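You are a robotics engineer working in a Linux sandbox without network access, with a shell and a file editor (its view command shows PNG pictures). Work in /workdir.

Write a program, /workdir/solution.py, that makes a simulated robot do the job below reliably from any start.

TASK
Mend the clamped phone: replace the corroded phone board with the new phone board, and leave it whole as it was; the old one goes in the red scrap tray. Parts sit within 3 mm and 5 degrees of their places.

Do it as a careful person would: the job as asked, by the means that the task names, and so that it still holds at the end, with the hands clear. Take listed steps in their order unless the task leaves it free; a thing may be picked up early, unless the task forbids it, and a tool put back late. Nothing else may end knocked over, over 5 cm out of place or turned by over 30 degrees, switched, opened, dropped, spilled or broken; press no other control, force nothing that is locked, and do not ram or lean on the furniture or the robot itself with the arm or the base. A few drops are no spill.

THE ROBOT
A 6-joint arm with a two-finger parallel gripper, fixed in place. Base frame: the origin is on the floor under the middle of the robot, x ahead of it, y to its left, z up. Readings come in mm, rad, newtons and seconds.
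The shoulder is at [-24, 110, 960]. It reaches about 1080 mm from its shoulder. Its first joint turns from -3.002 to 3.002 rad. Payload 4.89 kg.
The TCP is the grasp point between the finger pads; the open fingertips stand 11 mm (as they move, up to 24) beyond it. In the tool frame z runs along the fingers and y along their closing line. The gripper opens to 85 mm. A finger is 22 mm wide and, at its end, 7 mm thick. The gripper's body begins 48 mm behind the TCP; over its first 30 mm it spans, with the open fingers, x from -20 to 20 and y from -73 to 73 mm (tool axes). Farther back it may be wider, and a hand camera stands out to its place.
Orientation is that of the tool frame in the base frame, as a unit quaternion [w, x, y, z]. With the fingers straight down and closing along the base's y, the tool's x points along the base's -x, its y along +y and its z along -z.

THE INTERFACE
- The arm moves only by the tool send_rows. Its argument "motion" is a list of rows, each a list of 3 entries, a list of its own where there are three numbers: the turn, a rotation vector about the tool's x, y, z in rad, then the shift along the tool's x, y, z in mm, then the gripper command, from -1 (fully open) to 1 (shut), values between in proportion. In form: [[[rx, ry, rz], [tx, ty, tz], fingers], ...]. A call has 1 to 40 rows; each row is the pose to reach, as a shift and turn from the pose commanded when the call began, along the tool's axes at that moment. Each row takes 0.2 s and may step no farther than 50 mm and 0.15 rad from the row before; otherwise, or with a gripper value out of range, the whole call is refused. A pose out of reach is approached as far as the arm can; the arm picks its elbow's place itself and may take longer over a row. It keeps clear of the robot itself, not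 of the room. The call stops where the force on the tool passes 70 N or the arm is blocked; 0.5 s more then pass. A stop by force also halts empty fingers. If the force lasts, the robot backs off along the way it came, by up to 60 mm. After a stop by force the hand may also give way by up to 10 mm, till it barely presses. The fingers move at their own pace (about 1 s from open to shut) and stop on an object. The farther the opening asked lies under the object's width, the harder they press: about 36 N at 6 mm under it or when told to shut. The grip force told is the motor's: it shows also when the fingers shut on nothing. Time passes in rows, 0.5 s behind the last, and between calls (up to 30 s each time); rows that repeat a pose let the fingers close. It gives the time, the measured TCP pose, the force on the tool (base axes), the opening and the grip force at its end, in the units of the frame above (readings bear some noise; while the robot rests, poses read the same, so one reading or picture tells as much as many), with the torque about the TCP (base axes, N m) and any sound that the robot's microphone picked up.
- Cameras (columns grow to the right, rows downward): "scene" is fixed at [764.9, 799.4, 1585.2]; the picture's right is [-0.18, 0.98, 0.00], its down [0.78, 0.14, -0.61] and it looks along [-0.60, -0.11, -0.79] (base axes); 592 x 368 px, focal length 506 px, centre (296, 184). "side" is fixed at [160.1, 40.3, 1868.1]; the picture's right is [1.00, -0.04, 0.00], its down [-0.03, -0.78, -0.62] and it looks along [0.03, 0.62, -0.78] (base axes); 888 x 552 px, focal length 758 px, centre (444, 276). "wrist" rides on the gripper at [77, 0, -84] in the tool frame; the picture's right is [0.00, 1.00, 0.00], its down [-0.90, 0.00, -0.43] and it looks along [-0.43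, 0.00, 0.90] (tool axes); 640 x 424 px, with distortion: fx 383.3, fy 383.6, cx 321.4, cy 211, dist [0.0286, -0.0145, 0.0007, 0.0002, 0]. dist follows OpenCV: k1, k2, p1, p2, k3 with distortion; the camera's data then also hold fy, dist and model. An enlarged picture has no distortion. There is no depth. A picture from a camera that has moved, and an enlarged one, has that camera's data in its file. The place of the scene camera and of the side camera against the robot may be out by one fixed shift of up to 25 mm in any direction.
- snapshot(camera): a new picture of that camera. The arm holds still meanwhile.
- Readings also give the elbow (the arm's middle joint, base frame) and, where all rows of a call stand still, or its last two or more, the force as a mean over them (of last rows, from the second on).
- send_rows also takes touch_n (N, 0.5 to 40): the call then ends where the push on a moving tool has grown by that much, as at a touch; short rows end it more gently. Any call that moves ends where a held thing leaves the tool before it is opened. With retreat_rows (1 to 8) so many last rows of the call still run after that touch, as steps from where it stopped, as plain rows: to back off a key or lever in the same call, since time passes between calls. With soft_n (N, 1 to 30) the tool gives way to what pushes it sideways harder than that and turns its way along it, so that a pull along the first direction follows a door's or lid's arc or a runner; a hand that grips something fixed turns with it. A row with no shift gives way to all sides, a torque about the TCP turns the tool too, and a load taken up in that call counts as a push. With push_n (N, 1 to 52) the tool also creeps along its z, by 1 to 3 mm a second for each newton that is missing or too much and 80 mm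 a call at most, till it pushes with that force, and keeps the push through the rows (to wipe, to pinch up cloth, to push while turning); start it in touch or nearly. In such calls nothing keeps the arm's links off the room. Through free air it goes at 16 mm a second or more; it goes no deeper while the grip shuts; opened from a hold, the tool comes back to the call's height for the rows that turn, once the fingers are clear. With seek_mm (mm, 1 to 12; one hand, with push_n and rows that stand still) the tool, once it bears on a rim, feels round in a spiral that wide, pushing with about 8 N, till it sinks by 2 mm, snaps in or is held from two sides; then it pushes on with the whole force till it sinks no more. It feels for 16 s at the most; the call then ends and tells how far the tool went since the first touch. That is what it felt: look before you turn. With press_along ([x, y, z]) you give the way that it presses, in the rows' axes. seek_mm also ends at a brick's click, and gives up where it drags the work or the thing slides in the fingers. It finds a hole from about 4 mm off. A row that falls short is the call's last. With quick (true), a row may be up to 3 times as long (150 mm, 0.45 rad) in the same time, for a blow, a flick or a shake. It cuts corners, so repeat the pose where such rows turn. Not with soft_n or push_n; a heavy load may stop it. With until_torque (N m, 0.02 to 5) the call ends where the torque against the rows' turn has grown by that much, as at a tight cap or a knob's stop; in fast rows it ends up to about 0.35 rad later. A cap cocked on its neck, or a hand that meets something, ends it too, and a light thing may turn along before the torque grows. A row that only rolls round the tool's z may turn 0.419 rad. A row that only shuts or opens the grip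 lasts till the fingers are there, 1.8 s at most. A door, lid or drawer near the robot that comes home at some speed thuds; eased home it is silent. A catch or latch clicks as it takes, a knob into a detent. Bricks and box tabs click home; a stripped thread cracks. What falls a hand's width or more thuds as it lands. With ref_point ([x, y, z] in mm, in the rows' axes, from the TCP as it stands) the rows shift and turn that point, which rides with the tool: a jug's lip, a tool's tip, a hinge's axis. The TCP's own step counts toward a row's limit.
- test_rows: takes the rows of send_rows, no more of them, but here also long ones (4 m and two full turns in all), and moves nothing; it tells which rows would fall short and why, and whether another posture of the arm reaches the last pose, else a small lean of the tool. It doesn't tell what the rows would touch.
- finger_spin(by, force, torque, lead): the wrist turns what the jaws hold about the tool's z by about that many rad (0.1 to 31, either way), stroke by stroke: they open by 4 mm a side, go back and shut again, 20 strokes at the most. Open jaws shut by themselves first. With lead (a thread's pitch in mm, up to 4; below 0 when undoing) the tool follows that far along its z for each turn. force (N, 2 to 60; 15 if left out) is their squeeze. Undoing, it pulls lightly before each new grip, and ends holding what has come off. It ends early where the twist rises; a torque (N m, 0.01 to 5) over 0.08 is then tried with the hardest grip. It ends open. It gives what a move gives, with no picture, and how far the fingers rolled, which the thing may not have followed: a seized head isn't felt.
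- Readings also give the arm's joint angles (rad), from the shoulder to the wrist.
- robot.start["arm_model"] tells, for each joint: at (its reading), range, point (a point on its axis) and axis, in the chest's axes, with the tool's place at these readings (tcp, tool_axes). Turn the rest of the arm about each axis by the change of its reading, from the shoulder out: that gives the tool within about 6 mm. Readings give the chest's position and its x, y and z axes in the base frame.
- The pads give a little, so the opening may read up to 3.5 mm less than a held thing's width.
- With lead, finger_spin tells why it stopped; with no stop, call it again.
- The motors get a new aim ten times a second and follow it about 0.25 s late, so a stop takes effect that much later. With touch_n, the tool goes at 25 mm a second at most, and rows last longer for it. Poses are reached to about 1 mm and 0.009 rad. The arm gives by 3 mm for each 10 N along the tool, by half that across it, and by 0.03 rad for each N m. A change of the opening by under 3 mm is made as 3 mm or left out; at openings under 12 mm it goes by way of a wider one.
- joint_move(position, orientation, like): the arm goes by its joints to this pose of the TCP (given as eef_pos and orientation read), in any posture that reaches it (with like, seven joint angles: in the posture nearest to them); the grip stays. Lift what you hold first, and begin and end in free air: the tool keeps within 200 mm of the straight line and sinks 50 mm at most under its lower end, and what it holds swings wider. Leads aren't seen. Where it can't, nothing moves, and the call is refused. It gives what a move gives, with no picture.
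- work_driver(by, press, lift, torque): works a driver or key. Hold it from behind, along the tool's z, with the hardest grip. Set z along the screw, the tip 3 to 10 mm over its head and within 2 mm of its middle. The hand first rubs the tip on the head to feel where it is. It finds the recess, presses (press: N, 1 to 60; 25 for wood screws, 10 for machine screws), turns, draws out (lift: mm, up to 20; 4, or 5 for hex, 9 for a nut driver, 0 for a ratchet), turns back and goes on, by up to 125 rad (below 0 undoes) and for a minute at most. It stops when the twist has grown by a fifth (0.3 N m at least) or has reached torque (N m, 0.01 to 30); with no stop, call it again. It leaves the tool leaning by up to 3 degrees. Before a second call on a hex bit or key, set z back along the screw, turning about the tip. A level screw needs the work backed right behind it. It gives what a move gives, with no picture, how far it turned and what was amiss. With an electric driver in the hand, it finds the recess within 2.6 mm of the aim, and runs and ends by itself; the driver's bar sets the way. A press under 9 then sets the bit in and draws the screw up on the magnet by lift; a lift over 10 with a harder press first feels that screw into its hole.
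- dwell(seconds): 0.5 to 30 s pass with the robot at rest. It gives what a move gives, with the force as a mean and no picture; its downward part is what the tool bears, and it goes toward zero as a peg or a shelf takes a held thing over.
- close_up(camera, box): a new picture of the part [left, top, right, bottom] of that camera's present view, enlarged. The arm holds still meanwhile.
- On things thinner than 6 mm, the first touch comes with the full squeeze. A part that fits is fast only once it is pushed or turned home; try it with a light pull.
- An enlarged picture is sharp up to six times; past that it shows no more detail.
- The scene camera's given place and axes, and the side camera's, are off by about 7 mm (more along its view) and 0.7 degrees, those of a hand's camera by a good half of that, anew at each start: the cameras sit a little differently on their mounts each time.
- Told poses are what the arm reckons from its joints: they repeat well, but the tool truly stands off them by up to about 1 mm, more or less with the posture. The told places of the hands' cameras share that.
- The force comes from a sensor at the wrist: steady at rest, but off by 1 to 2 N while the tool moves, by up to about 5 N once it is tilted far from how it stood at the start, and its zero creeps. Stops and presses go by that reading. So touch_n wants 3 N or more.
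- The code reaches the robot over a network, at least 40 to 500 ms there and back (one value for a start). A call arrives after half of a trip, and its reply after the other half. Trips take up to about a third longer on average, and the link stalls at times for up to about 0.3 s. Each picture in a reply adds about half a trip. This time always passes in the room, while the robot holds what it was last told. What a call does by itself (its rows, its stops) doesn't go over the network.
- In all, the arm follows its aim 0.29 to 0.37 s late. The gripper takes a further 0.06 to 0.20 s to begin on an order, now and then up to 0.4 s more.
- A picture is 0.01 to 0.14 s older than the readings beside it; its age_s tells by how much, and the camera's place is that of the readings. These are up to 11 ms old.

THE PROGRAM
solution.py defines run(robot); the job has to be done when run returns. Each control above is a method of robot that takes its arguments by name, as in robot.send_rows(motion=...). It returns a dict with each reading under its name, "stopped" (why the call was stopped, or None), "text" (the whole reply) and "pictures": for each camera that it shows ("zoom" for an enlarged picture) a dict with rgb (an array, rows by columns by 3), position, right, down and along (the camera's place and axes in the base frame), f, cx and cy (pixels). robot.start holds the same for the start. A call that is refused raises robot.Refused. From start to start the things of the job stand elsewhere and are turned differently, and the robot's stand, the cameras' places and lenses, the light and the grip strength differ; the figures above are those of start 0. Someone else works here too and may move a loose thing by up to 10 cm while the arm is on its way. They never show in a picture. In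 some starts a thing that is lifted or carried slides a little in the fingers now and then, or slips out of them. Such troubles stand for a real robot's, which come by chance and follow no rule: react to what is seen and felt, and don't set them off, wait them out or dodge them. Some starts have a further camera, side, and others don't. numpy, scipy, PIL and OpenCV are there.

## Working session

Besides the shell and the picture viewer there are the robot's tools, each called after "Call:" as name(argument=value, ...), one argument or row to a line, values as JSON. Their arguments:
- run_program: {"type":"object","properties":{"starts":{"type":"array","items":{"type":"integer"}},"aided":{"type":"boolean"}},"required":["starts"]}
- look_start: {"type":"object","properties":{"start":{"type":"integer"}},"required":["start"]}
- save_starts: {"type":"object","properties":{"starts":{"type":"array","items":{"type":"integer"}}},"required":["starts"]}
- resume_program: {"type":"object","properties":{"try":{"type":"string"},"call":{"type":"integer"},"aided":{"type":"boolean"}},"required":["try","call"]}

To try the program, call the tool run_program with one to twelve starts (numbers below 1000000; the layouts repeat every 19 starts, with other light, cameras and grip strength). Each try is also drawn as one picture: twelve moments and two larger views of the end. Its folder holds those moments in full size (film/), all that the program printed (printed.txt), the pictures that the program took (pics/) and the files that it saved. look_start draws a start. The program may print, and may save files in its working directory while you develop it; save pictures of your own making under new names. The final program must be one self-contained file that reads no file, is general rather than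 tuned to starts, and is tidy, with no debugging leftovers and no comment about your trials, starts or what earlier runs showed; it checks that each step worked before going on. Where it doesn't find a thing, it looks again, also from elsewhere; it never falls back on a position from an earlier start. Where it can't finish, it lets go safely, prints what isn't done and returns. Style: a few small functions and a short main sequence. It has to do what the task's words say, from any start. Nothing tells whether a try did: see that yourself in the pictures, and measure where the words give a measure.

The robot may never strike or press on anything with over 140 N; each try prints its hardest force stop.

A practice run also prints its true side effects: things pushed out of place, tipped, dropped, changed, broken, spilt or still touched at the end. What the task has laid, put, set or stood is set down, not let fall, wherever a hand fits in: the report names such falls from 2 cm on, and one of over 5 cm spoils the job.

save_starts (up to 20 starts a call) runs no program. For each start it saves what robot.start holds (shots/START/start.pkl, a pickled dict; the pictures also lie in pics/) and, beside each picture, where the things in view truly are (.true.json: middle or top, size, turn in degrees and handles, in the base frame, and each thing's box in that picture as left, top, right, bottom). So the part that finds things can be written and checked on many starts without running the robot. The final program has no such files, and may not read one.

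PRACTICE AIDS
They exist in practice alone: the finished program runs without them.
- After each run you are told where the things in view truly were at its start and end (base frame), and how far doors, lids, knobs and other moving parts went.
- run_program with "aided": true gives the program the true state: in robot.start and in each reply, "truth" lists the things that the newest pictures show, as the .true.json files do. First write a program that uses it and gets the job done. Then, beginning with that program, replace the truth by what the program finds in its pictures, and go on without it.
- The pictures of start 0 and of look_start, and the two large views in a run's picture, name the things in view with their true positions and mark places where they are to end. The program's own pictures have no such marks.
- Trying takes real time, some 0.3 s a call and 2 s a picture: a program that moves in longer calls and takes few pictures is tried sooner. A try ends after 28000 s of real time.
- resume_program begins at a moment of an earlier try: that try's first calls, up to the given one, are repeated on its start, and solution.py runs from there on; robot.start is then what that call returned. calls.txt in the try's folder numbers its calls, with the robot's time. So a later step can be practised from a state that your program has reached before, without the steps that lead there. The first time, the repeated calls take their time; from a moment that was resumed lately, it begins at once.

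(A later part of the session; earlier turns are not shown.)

View /workdir/view/scenes_a.png

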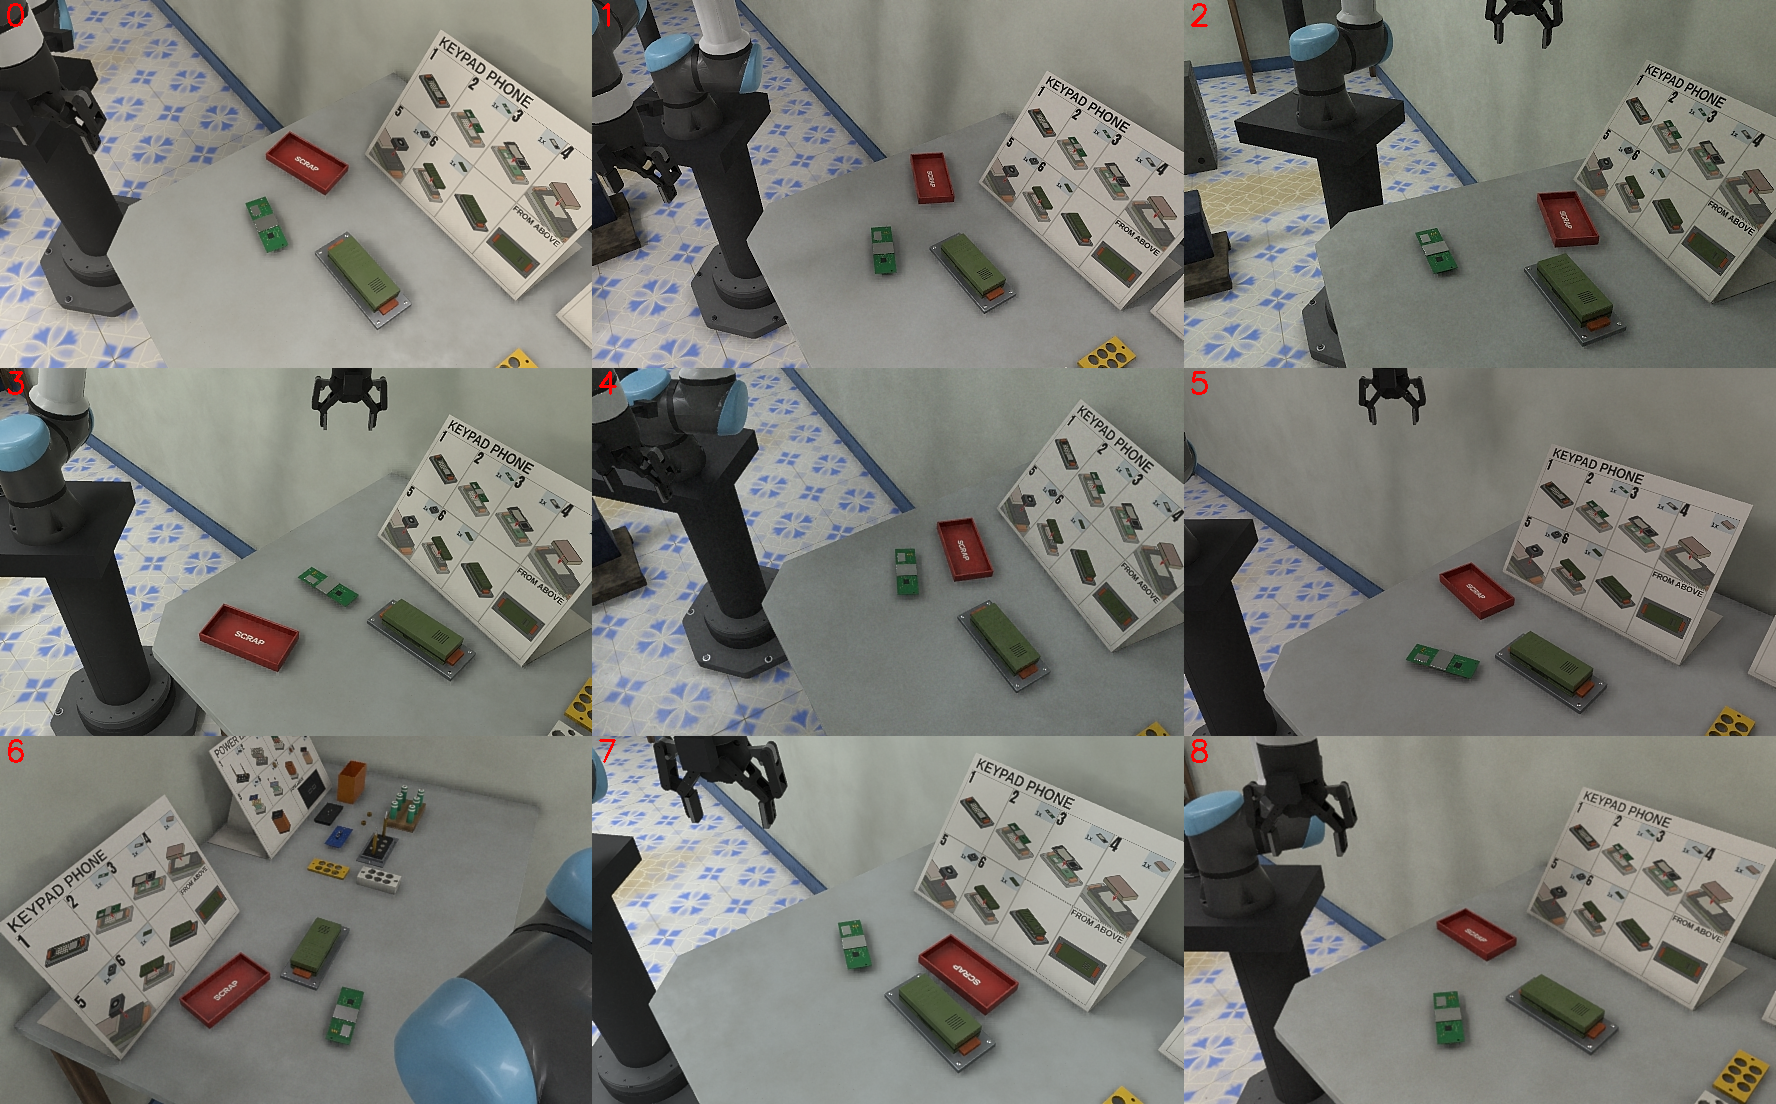

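View /workdir/view/scenes_b.png

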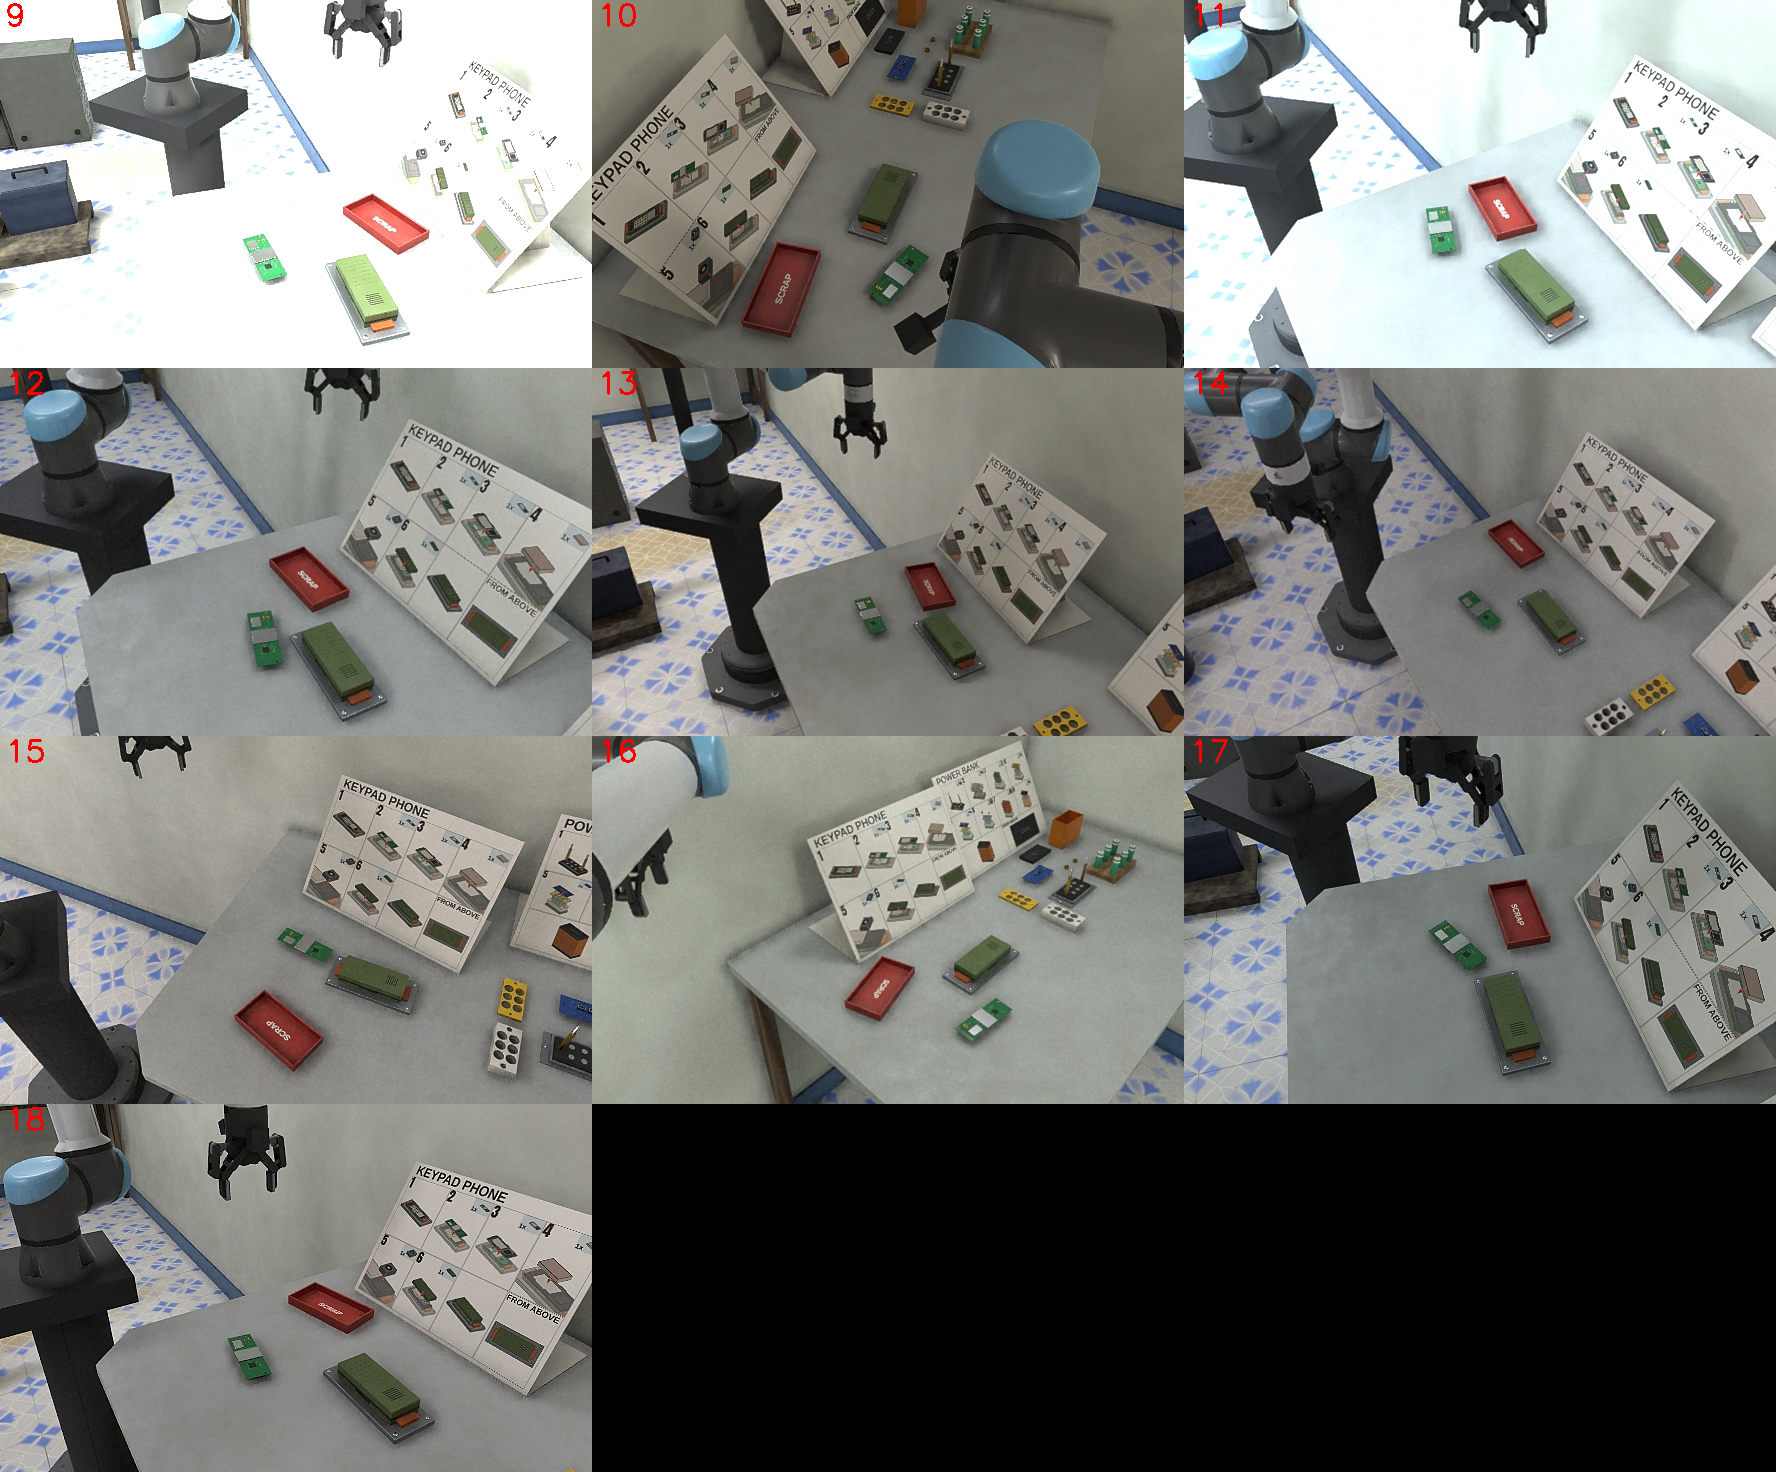

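```bash
cd /workdir; cat > lib.py <<'EOF'
import numpy as np, cv2, pickle
from scipy.spatial.transform import Rotation as Rot

def quat_R(q):
    return Rot.from_quat([q[1], q[2], q[3], q[0]]).as_matrix()

def down(yaw, pitch=0.0):
    """Tool axes with the fingers down; the tool's -x (the camera side) points along yaw+180."""
    c, s = np.cos(yaw), np.sin(yaw)
    R = np.array([[-c, -s, 0], [-s, c, 0], [0, 0, -1.0]])
    return R @ Rot.from_rotvec([0, pitch, 0]).as_matrix()

class Arm:
    def __init__(self, robot):
        self.robot = robot
        self.take(robot.start)
        self.grip = -1.0
    def take(self, r):
        self.last = r
        self.p = np.array(r["eef_pos"], float)
        self.R = quat_R(r["orientation"])
        return r
    def go(self, p, R=None, grip=None, step=40.0, hold=1, **kw):
        R = self.R if R is None else R
        if grip is not None: self.grip = grip
        d = self.R.T @ (np.asarray(p, float) - self.p)
        w = Rot.from_matrix(self.R.T @ R).as_rotvec()
        n = int(max(1, np.ceil(np.linalg.norm(d) / step), np.ceil(np.linalg.norm(w) / 0.12)))
        rows = [[(w * k / n).tolist(), (d * k / n).tolist(), self.grip] for k in range(1, n + 1)]
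        rows += [rows[-1]] * hold
        return self.take(self.robot.send_rows(motion=rows[:40], **kw))
EOF
cat > body.py <<'EOF'
def run(robot):
    a = Arm(robot)
    T = {t["name"]: t for t in robot.start["truth"]}
    print(robot.start["truth"])
    robot.close_up(camera="side", box=[270, 60, 520, 330])
    robot.close_up(camera="scene", box=[360, 20, 592, 310])
    robot.close_up(camera="scene", box=[360, 60, 510, 160])
    robot.close_up(camera="scene", box=[460, 100, 592, 230])
    robot.close_up(camera="scene", box=[360, 120, 510, 240])
    robot.close_up(camera="scene", box=[300, 220, 430, 335])
    c = np.array(T["ribbed phone cover"]["centre"]); yaw = np.radians(T["ribbed phone cover"]["yaw"])
    u = np.array([np.cos(yaw), np.sin(yaw), 0])
    r = a.go(c + [0, 0, 200], down(yaw)); print(r["text"], list(r["pictures"]))
    r = a.go(c + [0, 0, 80], down(yaw)); print(r["text"])
    r = robot.snapshot(camera="wrist"); print(r["text"])
    r = robot.close_up(camera="wrist", box=[200, 50, 440, 280]); print(r["text"], {k: {a_: (b.shape if a_ == 'rgb' else b) for a_, b in v.items()} for k, v in r["pictures"].items()})
    r = a.go(c + [0, 0, 120] , down(yaw + np.pi/2)); print(r["text"])
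    r = robot.snapshot(camera="wrist")
    r = a.go(c + [0, 0, 40] , down(yaw + np.pi/2)); print(r["text"])
    r = robot.snapshot(camera="wrist")
    r = a.go(c + [0, 0, 120] , down(yaw + np.pi/2)); print(r["text"])
    b = np.array(T["new phone board"]["centre"]); yb = np.radians(T["new phone board"]["yaw"])
    r = a.go(b + [0, 0, 120], down(yb)); print(r["text"])
    r = a.go(b + [0, 0, 60], down(yb)); print(r["text"])
    r = robot.snapshot(camera="wrist")
    r = a.go(b + [0, 0, 60], down(yb + np.pi/2)); print(r["text"])
    r = robot.snapshot(camera="wrist")
EOF
cat lib.py body.py > solution.py
```

```text
(no output)
```

Call:
run_program(
  starts=[0],
  aided=true,
)

```text
start 0: the program ran to its end; ended at 27 s after 20 calls; force stops 0; side effects: none; picture: runs/002_start0/film.png
truly, at the start (base frame, mm): new phone board middle [248.0, 646.0, 763.0], turned 33.0 degrees; inner frame middle [329.0, 842.0, 774.0], turned 45.0 degrees; ribbed phone cover middle [329.0, 842.0, 781.0], turned 45.0 degrees; red scrap tray top [78.0, 699.0, 754.0], turned 62.0 degrees
truly, at the end (base frame, mm): new phone board middle [248.0, 646.0, 763.0], turned 33.0 degrees; inner frame middle [329.0, 842.0, 774.0], turned 45.0 degrees; ribbed phone cover middle [329.0, 842.0, 781.0], turned 45.0 degrees; red scrap tray top [78.0, 699.0, 754.0], turned 62.0 degrees; red scrap tray middle [78.0, 699.0, 760.0], turned 62.0 degrees; phone leaflet middle [109.0, 1036.0, 883.0], turned 45.0 degrees
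925, -0.381, 0.0]
ft_force: [-0.5, 0.2, -0.3]
wrist_torque: [0.0, -0.08, -0.01]
gripper_width: 85.3
grasp_force: 0.1
joint angles: [1.11, 1.117, 0.0, 0.463, 1.58, 1.571, -1.25]
elbow: [224.1, 344.9, 1147.0]
joints allow a turn about the tool's z of: [4.189, -1.745]
chest position: [0.1, 0.1, 960.0]
chest axes: [[1.0, 0.0, 0.0], [0.0, 1.0, 0.0], [0.0, 0.0, 1.0]]
t: 14.4
eef_pos: [329.3, 841.2, 820.2]
orientation: [0.002, 0.923, -0.385, -0.001]
ft_force: [-0.7, 0.3, -0.1]
wrist_torque: [-0.06, -0.09, 0.01]
gripper_width: 85.3
grasp_force: 0.1
joint angles: [1.108, 1.152, 0.0, 0.599, 1.747, 1.571, -1.241]
elbow: [226.9, 350.9, 1132.9]
joints allow a turn about the tool's z of: [4.189, -1.745]
chest position: [0.1, 0.1, 960.0]
chest axes: [[1.0, 0.0, 0.0], [0.0, 1.0, 0.0], [0.0, 0.0, 1.0]]
t: 16.6
eef_pos: [329.0, 842.2, 901.0]
orientation: [0.0, 0.924, -0.383, 0.0]
ft_force: [0.1, -0.1, 0.5]
wrist_torque: [0.0, 0.02, -0.02]
gripper_width: 85.3
grasp_force: 0.1
joint angles: [1.11, 1.117, 0.0, 0.463, 1.58, 1.571, -1.248]
elbow: [224.1, 345.0, 1146.0]
joints allow a turn about the tool's z of: [4.189, -1.745]
chest position: [0.1, 0.1, 960.0]
chest axes: [[1.0, 0.0, 0.0], [0.0, 1.0, 0.0], [0.0, 0.0, 1.0]]
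t: 20.7
eef_pos: [247.7, 645.6, 882.9]
orientation: [0.001, -0.284, 0.959, 0.0]
ft_force: [-0.1, 0.9, 0.7]
wrist_torque: [-0.14, 0.01, 0.0]
gripper_width: 85.3
grasp_force: 0.3
joint angles: [1.087, 0.545, 0.0, 1.557, 2.105, 1.571, 0.511]
elbow: [156.1, 198.0, 1323.0]
joints allow a turn about the tool's z of: [2.443, -3.491]
chest position: [0.1, 0.1, 960.0]
chest axes: [[1.0, 0.0, 0.0], [0.0, 1.0, 0.0], [0.0, 0.0, 1.0]]
t: 22.2
eef_pos: [247.8, 646.1, 822.6]
orientation: [0.001, -0.284, 0.959, 0.0]
ft_force: [-0.1, -0.1, 0.8]
wrist_torque: [0.02, -0.01, 0.0]
gripper_width: 85.3
grasp_force: 0.1
joint angles: [1.087, 0.627, 0.0, 1.602, 2.231, 1.571, 0.511]
elbow: [169.9, 224.0, 1304.1]
joints allow a turn about the tool's z of: [2.443, -3.491]
chest position: [0.1, 0.1, 960.0]
chest axes: [[1.0, 0.0, 0.0], [0.0, 1.0, 0.0], [0.0, 0.0, 1.0]]
t: 26.5
eef_pos: [248.5, 646.3, 823.7]
orientation: [0.0, 0.88, -0.475, -0.002]
ft_force: [-0.4, -0.1, 0.1]
wrist_torque: [0.02, -0.04, -0.01]
gripper_width: 85.3
grasp_force: 0.1
joint angles: [1.086, 0.625, 0.0, 1.6, 2.227, 1.567, -1.066]
elbow: [170.1, 223.0, 1304.9]
joints allow a turn about the tool's z of: [4.014, -1.92]
chest position: [0.1, 0.1, 960.0]
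chest axes: [[1.0, 0.0, 0.0], [0.0, 1.0, 0.0], [0.0, 0.0, 1.0]]
```

```bash
cd /workdir; ls runs/002_start0 runs/002_start0/*/; cat runs/002_start0/calls.txt; head -80 runs/002_start0/printed.txt
```

```text
runs/002_start0:
calls.txt
film
film.png
pics
printed.txt
solution.py

runs/002_start0/film/:
00_0s.png
01_0s.png
02_6s.png
03_6s.png
04_12s.png
05_12s.png
06_21s.png
07_21s.png
08_26s.png
09_26s.png
10_27s.png
11_27s.png

runs/002_start0/pics/:
000_scene.json
000_scene.png
000_side.json
000_side.png
000_wrist.json
000_wrist.png
001_zoom.json
001_zoom.png
002_zoom.json
002_zoom.png
003_zoom.json
003_zoom.png
004_zoom.json
004_zoom.png
005_zoom.json
005_zoom.png
006_zoom.json
006_zoom.png
010_wrist.json
010_wrist.png
011_zoom.json
011_zoom.png
014_wrist.json
014_wrist.png
016_wrist.json
016_wrist.png
021_wrist.json
021_wrist.png
024_wrist.json
024_wrist.png
1 0.2 s close_up
2 0.6 s close_up
3 1.0 s close_up
4 1.4 s close_up
5 1.7 s close_up
6 2.1 s close_up
7 6.0 s send_rows
8 7.7 s send_rows
9 7.9 s snapshot
10 8.3 s close_up
11 12.4 s send_rows
12 12.6 s snapshot
13 14.4 s send_rows
14 14.7 s snapshot
15 16.6 s send_rows
16 20.7 s send_rows
17 22.2 s send_rows
18 22.5 s snapshot
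19 26.5 s send_rows
20 26.8 s snapshot
[{'name': 'new phone board', 'centre': [248.0, 646.0, 763.0], 'size': [124.0, 44.0, 4.0], 'yaw': 33.0, 'tilt': 0, 'foot_top_z': [761.0, 765.0]}, {'name': 'inner frame', 'centre': [329.0, 842.0, 774.0], 'size': [135.0, 56.0, 8.0], 'yaw': 45.0, 'tilt': 0, 'foot_top_z': [770.0, 779.0]}, {'name': 'ribbed phone cover', 'centre': [329.0, 842.0, 781.0], 'size': [135.0, 56.0, 13.0], 'yaw': 45.0, 'tilt': 0, 'foot_top_z': [775.0, 788.0]}, {'name': 'red scrap tray', 'top': [78.0, 699.0, 754.0], 'size': [152.0, 76.0], 'yaw': 62.0}]
t: 6.0
eef_pos: [328.9, 841.9, 980.3]
orientation: [0.001, -0.383, 0.924, 0.0]
ft_force: [0.3, 0.0, -0.5]
wrist_torque: [-0.01, 0.06, -0.01]
gripper_width: 85.3
grasp_force: 0.1
joint angles: [1.11, 1.22, 0.0, 0.051, 1.271, 1.574, 0.325]
elbow: [230.9, 361.0, 1105.9]
joints allow a turn about the tool's z of: [2.618, -3.316]
chest position: [0.1, 0.1, 960.0]
chest axes: [[1.0, 0.0001, 0.0], [-0.0001, 1.0, 0.0], [0.0, 0.0, 1.0]] []
t: 7.7
eef_pos: [329.2, 842.1, 861.3]
orientation: [0.001, -0.382, 0.924, -0.001]
ft_force: [0.0, -0.3, 0.9]
wrist_torque: [0.04, 0.01, 0.01]
gripper_width: 85.3
grasp_force: 0.0
joint angles: [1.11, 1.127, 0.0, 0.541, 1.669, 1.574, 0.326]
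elbow: [224.0, 347.2, 1141.9]
joints allow a turn about the tool's z of: [2.618, -3.316]
chest position: [0.1, 0.1, 960.0]
chest axes: [[1.0, 0.0, 0.0], [0.0, 1.0, 0.0], [0.0, 0.0, 1.0]]
taken
1.84 times; it has an f, cx and cy of its own {'zoom': {'position': array([274.9, 788.5, 945. ]), 'right': array([-0.7068,  0.7074, -0.0032]), 'down': array([0.6375, 0.6389, 0.4306]), 'along': array([ 0.3066,  0.3023, -0.9026]), 'f': 706.5, 'cx': 322.5, 'cy': 295.4, 'age_s': 0.041, 'rgb': (422, 640, 3)}}
t: 12.4
eef_pos: [328.9, 842.3, 901.4]
orientation: [0.0, 0.925, -0.381, 0.0]
ft_force: [-0.5, 0.2, -0.3]
wrist_torque: [0.0, -0.08, -0.01]
gripper_width: 85.3
grasp_force: 0.1
joint angles: [1.11, 1.117, 0.0, 0.463, 1.58, 1.571, -1.25]
elbow: [224.1, 344.9, 1147.0]
joints allow a turn about the tool's z of: [4.189, -1.745]
chest position: [0.1, 0.1, 960.0]
chest axes: [[1.0, 0.0, 0.0], [0.0, 1.0, 0.0], [0.0, 0.0, 1.0]]
t: 14.4
eef_pos: [329.3, 841.2, 820.2]
orientation: [0.002, 0.923, -0.385, -0.001]
ft_force: [-0.7, 0.3, -0.1]
wrist_torque: [-0.06, -0.09, 0.01]
gripper_width: 85.3
grasp_force: 0.1
joint angles: [1.108, 1.152, 0.0, 0.599, 1.747, 1.571, -1.241]
elbow: [226.9, 350.9, 1132.9]
joints allow a turn about the tool's z of: [4.189, -1.745]
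chest position: [0.1, 0.1, 960.0]
chest axes: [[1.0, 0.0, 0.0], [0.0, 1.0, 0.0], [0.0, 0.0, 1.0]]
t: 16.6
eef_pos: [329.0, 842.2, 901.0]
orientation: [0.0, 0.924, -0.383, 0.0]
ft_force: [0.1, -0.1, 0.5]
wrist_torque: [0.0, 0.02, -0.02]
gripper_width: 85.3
grasp_force: 0.1
joint angles: [1.11, 1.117, 0.0, 0.463, 1.58, 1.571, -1.248]
elbow: [224.1, 345.0, 1146.0]
joints allow a turn about the tool's z of: [4.189, -1.745]
chest position: [0.1, 0.1, 960.0]
chest axes: [[1.0, 0.0, 0.0], [0.0, 1.0, 0.0], [0.0, 0.0, 1.0]]
t: 20.7
eef_pos: [247.7, 645.6, 882.9]
orientation: [0.001, -0.284, 0.959, 0.0]
ft_force: [-0.1, 0.9, 0.7]
wrist_torque: [-0.14, 0.01, 0.0]
gripper_width: 85.3
grasp_force: 0.3
joint angles: [1.087, 0.545, 0.0, 1.557, 2.105, 1.571, 0.511]
elbow: [156.1, 198.0, 1323.0]
joints allow a turn about the tool's z of: [2.443, -3.491]
chest position: [0.1, 0.1, 960.0]
chest axes: [[1.0, 0.0, 0.0], [0.0, 1.0, 0.0], [0.0, 0.0, 1.0]]
t: 22.2
eef_pos: [247.8, 646.1, 822.6]
orientation: [0.001, -0.284, 0.959, 0.0]
ft_force: [-0.1, -0.1, 0.8]
wrist_torque: [0.02, -0.01, 0.0]
```

View /workdir/runs/002_start0/film.png

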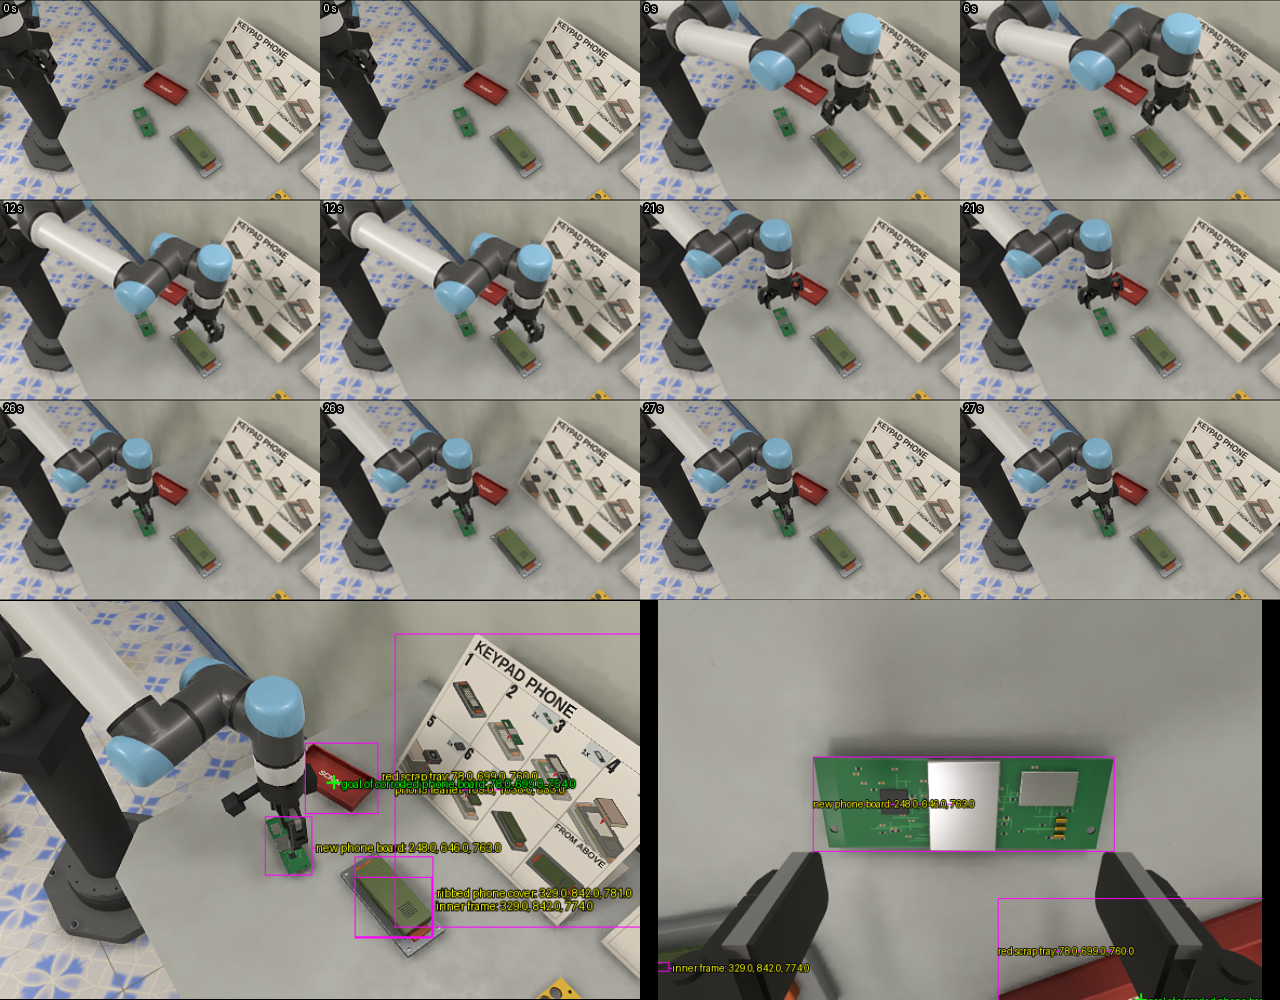

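```bash
cd /workdir; cat > mont.py <<'EOF'
import sys, cv2, numpy as np
out=sys.argv[1]; cols=int(sys.argv[2]); fs=sys.argv[3:]
ims=[cv2.imread(f) for f in fs]
H=max(i.shape[0] for i in ims); W=max(i.shape[1] for i in ims)
T=[]
for f,i in zip(fs,ims):
    t=np.zeros((H,W,3),np.uint8); t[:i.shape[0],:i.shape[1]]=i
    cv2.putText(t,'/'.join(f.split('/')[-3:]).replace('/pics',''),(3,14),0,0.45,(0,0,255),1); T.append(t)
while len(T)%cols: T.append(T[0]*0)
cv2.imwrite(out,np.vstack([np.hstack(T[i:i+cols]) for i in range(0,len(T),cols)]))
EOF
P=runs/002_start0/pics; python3 mont.py view/m1.png 3 $P/00[1-6]_zoom.png; python3 mont.py view/m2.png 3 $P/010_wrist.png $P/011_zoom.png $P/014_wrist.png $P/016_wrist.png $P/021_wrist.png $P/024_wrist.png
```

```text
(no output)
```

View /workdir/view/m1.png

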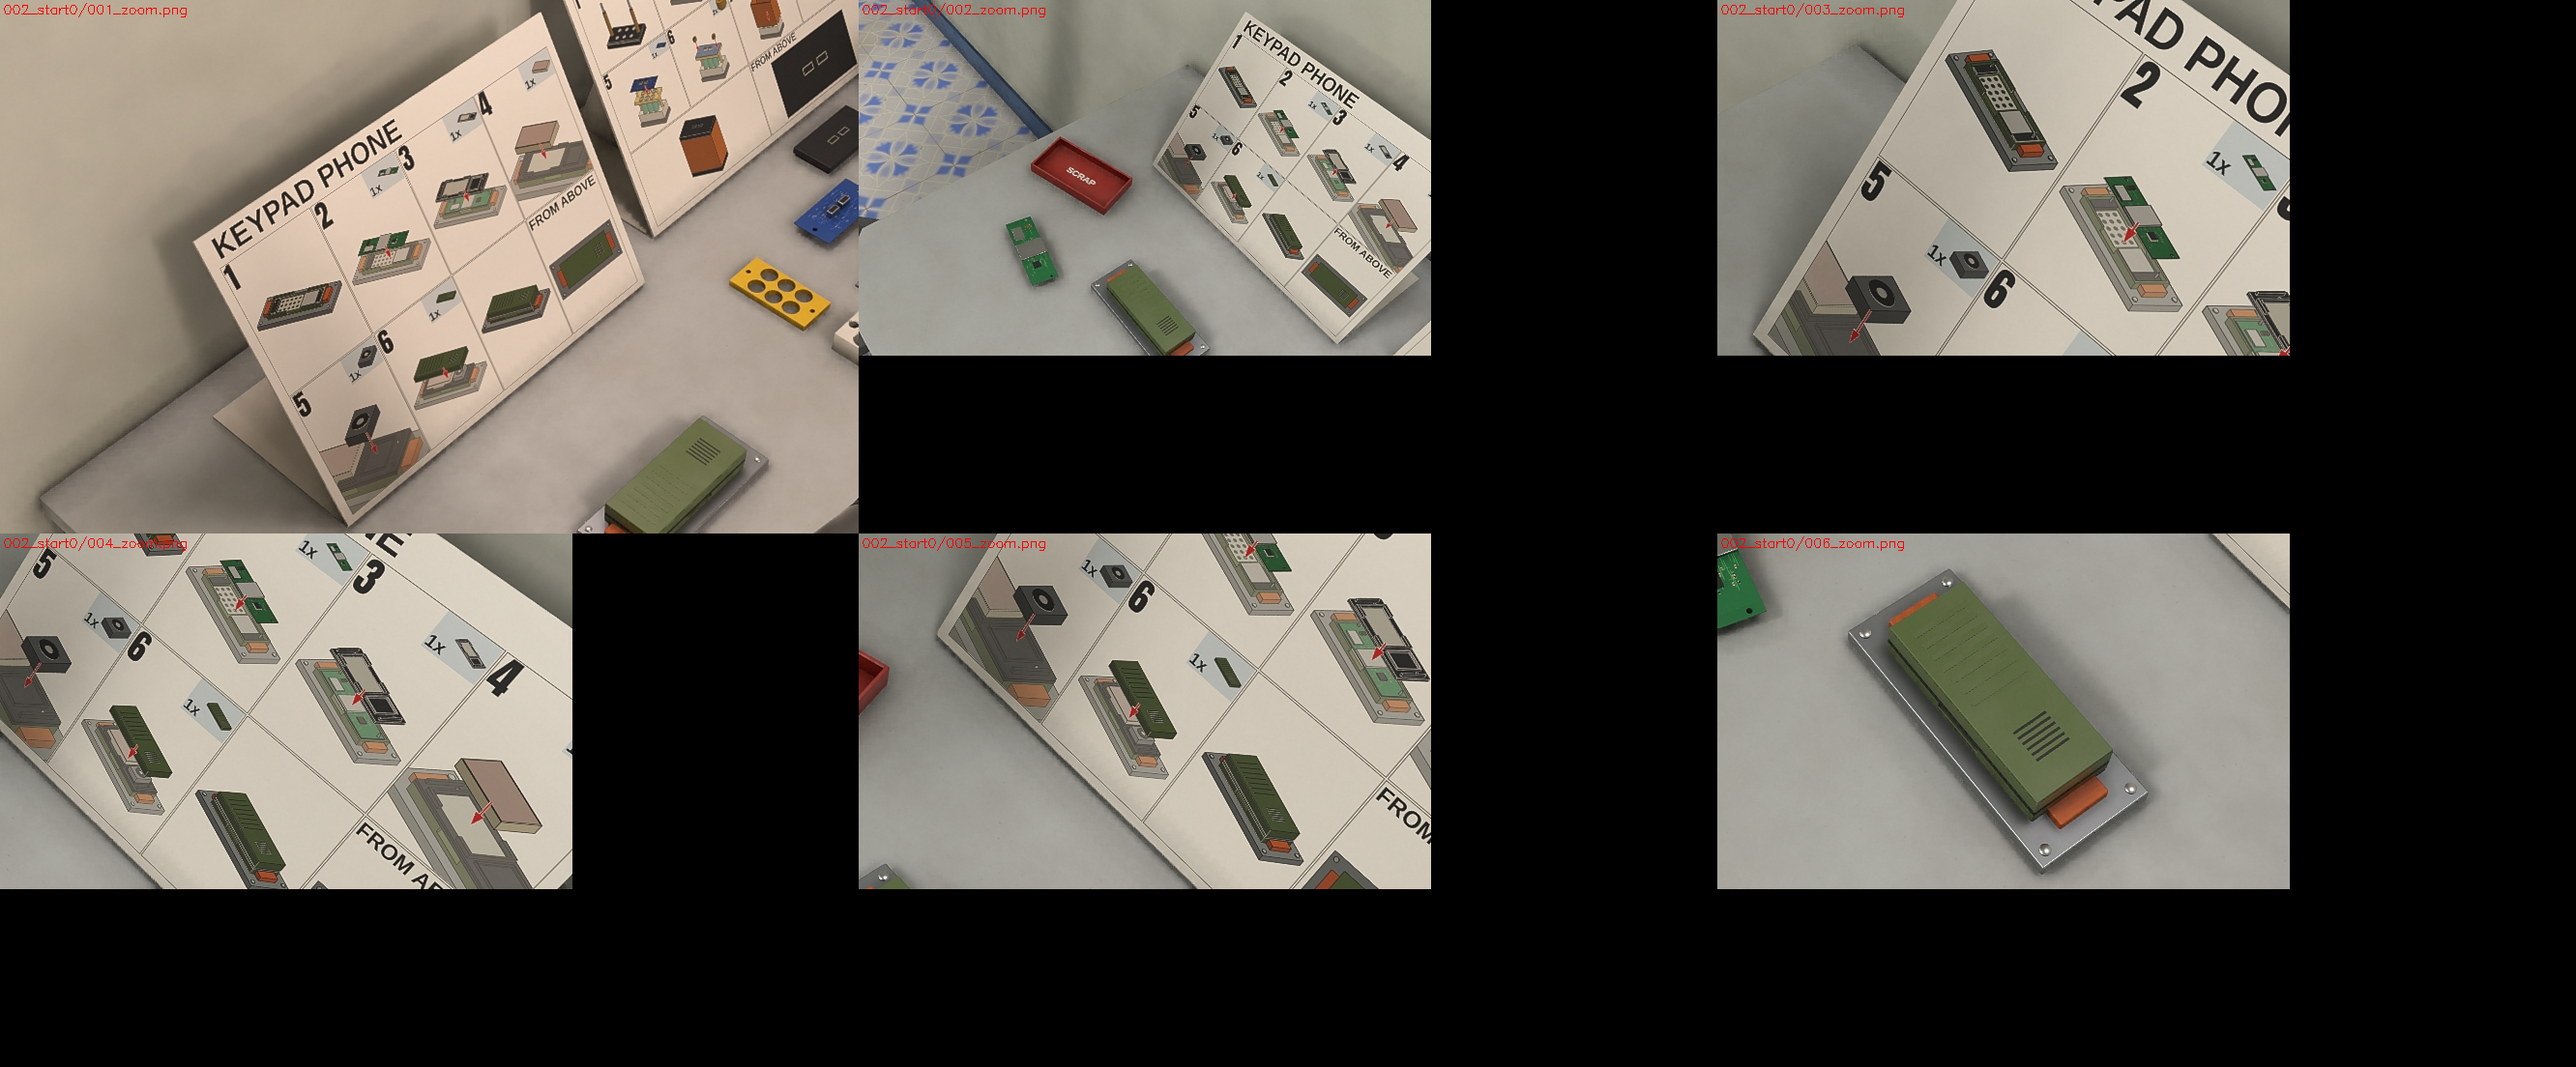

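View /workdir/view/m2.png

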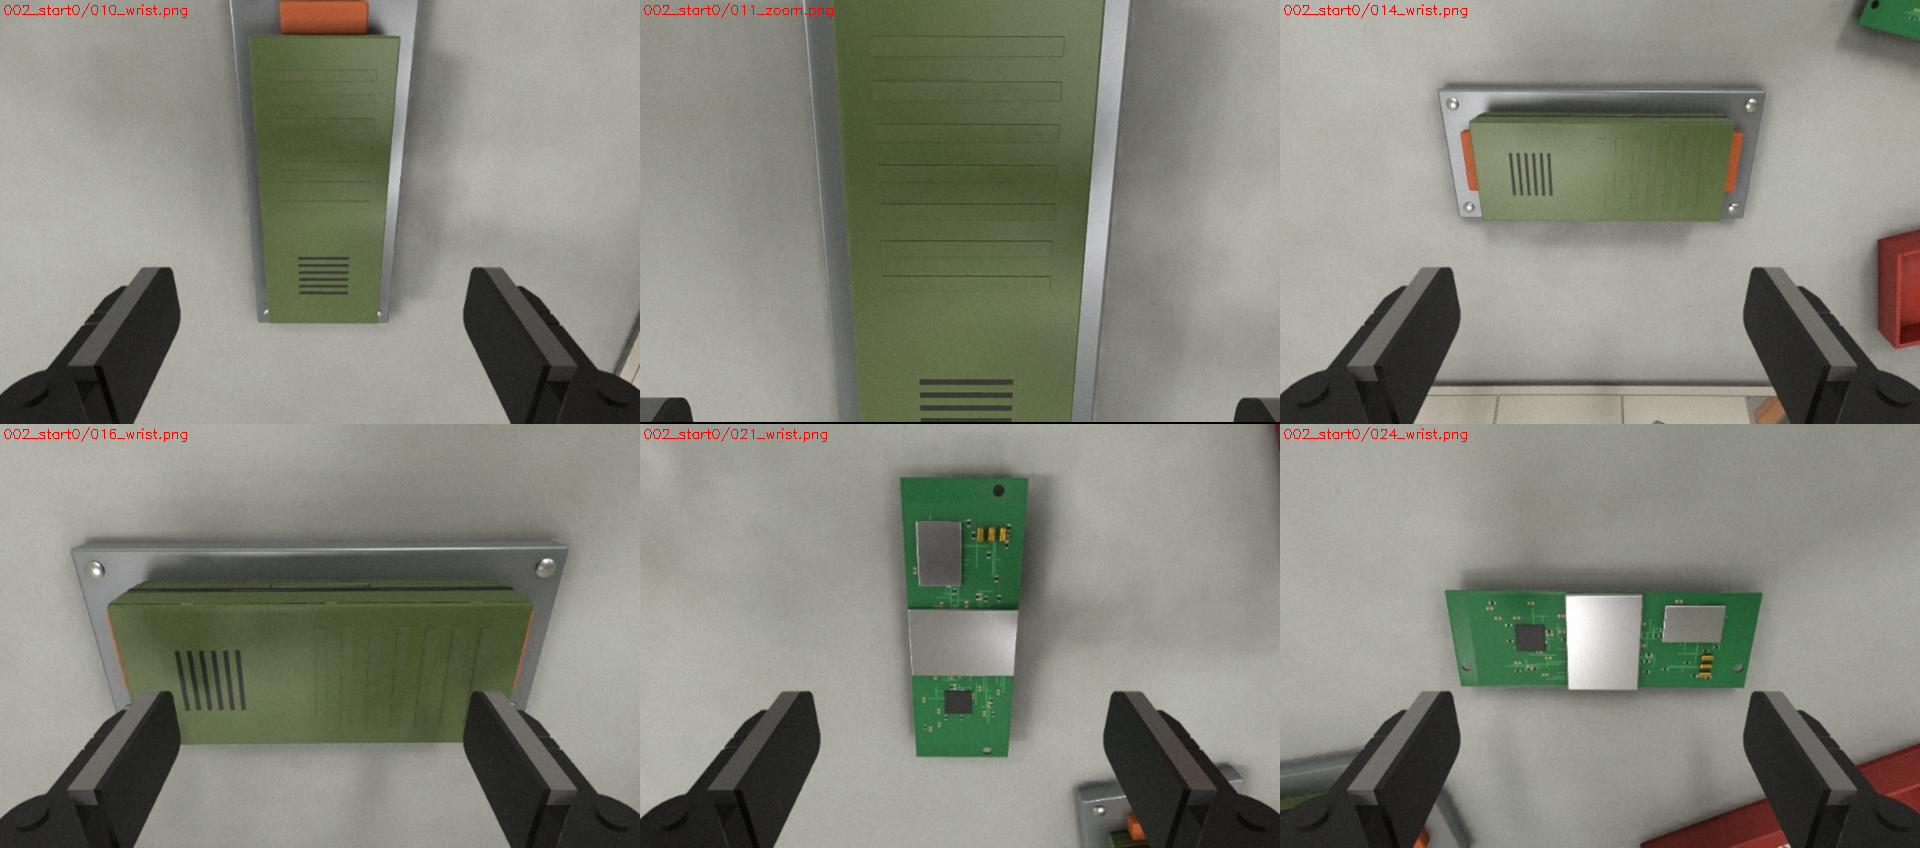

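```bash
cd /workdir; cat > body.py <<'EOF'
def zoom_at(robot, cam, P, half_mm):
    pic = robot.snapshot(camera=cam)["pictures"][cam] if not hasattr(zoom_at, "pic") else zoom_at.pic
    d = np.asarray(P) - pic["position"]; z = d @ pic["along"]
    x = pic["cx"] + pic["f"] * (d @ pic["right"]) / z; y = pic["cy"] + pic["f"] * (d @ pic["down"]) / z
    h = pic["f"] * half_mm / z
    H, W = pic["rgb"].shape[:2]
    box = [max(0, x - h), max(0, y - h * .66), min(W, x + h), min(H, y + h * .66)]
    return robot.close_up(camera=cam, box=[int(v) for v in box])

def run(robot):
    a = Arm(robot)
    T = {t["name"]: t for t in robot.start["truth"]}
    c = np.array(T["ribbed phone cover"]["centre"]); yaw = np.radians(T["ribbed phone cover"]["yaw"])
    u = np.array([np.cos(yaw), np.sin(yaw), 0]); v = np.array([-u[1], u[0], 0])
    a.go(c + [0, 0, 200] - 100 * v, down(yaw + np.pi / 2))
    a.go(c + [0, 0, 180] - 50 * v - 50 * u, down(yaw + np.pi / 2, -0.7))
    r = robot.snapshot(camera="wrist"); print(r["pictures"]["wrist"]["along"])
    for bx in ([0, 0, 320, 212], [320, 0, 640, 212], [0, 120, 320, 332], [320, 120, 640, 332]):
        robot.close_up(camera="wrist", box=bx)
    a.go(c + [0, 0, 100] - 100 * v, down(yaw + np.pi / 2, -0.7))
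    r = a.go(c + [0, 0, 25] - 90 * v, down(yaw + np.pi / 2, -0.8)); print(r["text"])
    r = robot.snapshot(camera="wrist"); print(r["pictures"]["wrist"]["along"])
    zoom_at.pic = r["pictures"]["wrist"]
    zoom_at(robot, "wrist", c - 28 * v - [0, 0, 8], 90)
    zoom_at(robot, "wrist", c - 28 * v - [0, 0, 8], 35)
    zoom_at(robot, "wrist", c - 28 * v + 50 * u - [0, 0, 8], 35)
    b = np.array(T["new phone board"]["centre"])
    a.go(c + [0, 0, 150] - 90 * v, down(yaw + np.pi / 2, -0.8))
    yb = np.radians(T["new phone board"]["yaw"]); u = np.array([np.cos(yb), np.sin(yb), 0]); v = np.array([-u[1], u[0], 0])
    a.go(b + [0, 0, 150] - 90 * v, down(yb + np.pi / 2, -0.8))
    r = a.go(b + [0, 0, 35] - 90 * v, down(yb + np.pi / 2, -0.8)); print(r["text"])
    r = robot.snapshot(camera="wrist"); zoom_at.pic = r["pictures"]["wrist"]
    zoom_at(robot, "wrist", b, 80)
    zoom_at(robot, "wrist", b - 22 * v, 30)
EOF
cat lib.py body.py > solution.py
```

```text
(no output)
```

Call:
run_program(
  starts=[8],
  aided=true,
)

```text
start 8: the program ran to its end; ended at 17 s after 19 calls; force stops 0; side effects: none; picture: runs/003_start8/film.png
truly, at the start (base frame, mm): new phone board middle [379.0, 473.0, 763.0], turned 8.0 degrees; inner frame middle [364.0, 666.0, 774.0], turned 45.0 degrees; ribbed phone cover middle [364.0, 666.0, 781.0], turned 45.0 degrees; red scrap tray top [126.0, 517.0, 754.0], turned 43.0 degrees; red scrap tray middle [126.0, 517.0, 760.0], turned 43.0 degrees
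truly, at the end (base frame, mm): new phone board middle [379.0, 473.0, 763.0], turned 8.0 degrees; inner frame middle [364.0, 666.0, 774.0], turned 45.0 degrees; ribbed phone cover middle [364.0, 666.0, 781.0], turned 45.0 degrees; corroded phone board middle [364.0, 666.0, 770.0], turned 45.0 degrees; red scrap tray top [126.0, 517.0, 754.0], turned 43.0 degrees; board rest middle [379.0, 473.0, 755.0], turned 8.0 degrees; red scrap tray middle [126.0, 517.0, 760.0], turned 43.0 degrees
[-0.642   0.6427 -0.4182]
t: 10.6
eef_pos: [427.2, 602.9, 806.3]
orientation: [-0.151, 0.852, -0.35, -0.359]
ft_force: [-0.8, 0.5, -0.2]
wrist_torque: [-0.09, -0.04, -0.06]
gripper_width: 85.0
grasp_force: 0.0
joint angles: [0.578, 0.759, 0.0, 1.58, 2.133, 0.792, -1.869]
elbow: [301.3, 165.9, 1268.1]
joints allow a turn about the tool's z of: [4.887, -1.047]
chest position: [-0.1, -0.1, 960.0]
chest axes: [[1.0, 0.0, 0.0], [0.0, 1.0, 0.0], [0.0, 0.0, 1.0]]
[-0.6722  0.6677 -0.3199]
t: 16.6
eef_pos: [392.2, 383.6, 797.2]
orientation: [-0.252, 0.697, -0.605, -0.292]
ft_force: [-0.9, 0.1, -0.3]
wrist_torque: [-0.09, -0.05, -0.12]
gripper_width: 85.0
grasp_force: 0.1
joint angles: [0.209, 0.469, 0.0, 2.41, 2.946, 0.78, -1.475]
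elbow: [246.0, 46.8, 1338.9]
joints allow a turn about the tool's z of: [4.538, -1.571]
chest position: [0.0, -0.1, 960.0]
chest axes: [[1.0, 0.0, 0.0], [0.0, 1.0, 0.0], [0.0, 0.0, 1.0]]
```

```bash
cd /workdir; P=runs/003_start8/pics; ls $P/*.png; python3 - <<'EOF'
import cv2,glob,numpy as np
fs=sorted(glob.glob('runs/003_start8/pics/0*.png'))[3:]
ims=[cv2.resize(cv2.imread(f)[::-1,::-1],(640,424)) for f in fs]
print(len(ims))
cv2.imwrite('view/m1.png',np.vstack([np.hstack(ims[1:3]),np.hstack(ims[3:5])]))
cv2.imwrite('view/m2.png',np.vstack([np.hstack(ims[6:9]),np.hstack([ims[0]]+ims[10:12])]))
EOF
```

```text
runs/003_start8/pics/000_scene.png
runs/003_start8/pics/000_side.png
runs/003_start8/pics/000_wrist.png
runs/003_start8/pics/004_wrist.png
runs/003_start8/pics/005_zoom.png
runs/003_start8/pics/006_zoom.png
runs/003_start8/pics/007_zoom.png
runs/003_start8/pics/008_zoom.png
runs/003_start8/pics/011_wrist.png
runs/003_start8/pics/012_zoom.png
runs/003_start8/pics/013_zoom.png
runs/003_start8/pics/014_zoom.png
runs/003_start8/pics/019_wrist.png
runs/003_start8/pics/020_zoom.png
runs/003_start8/pics/021_zoom.png
12
```

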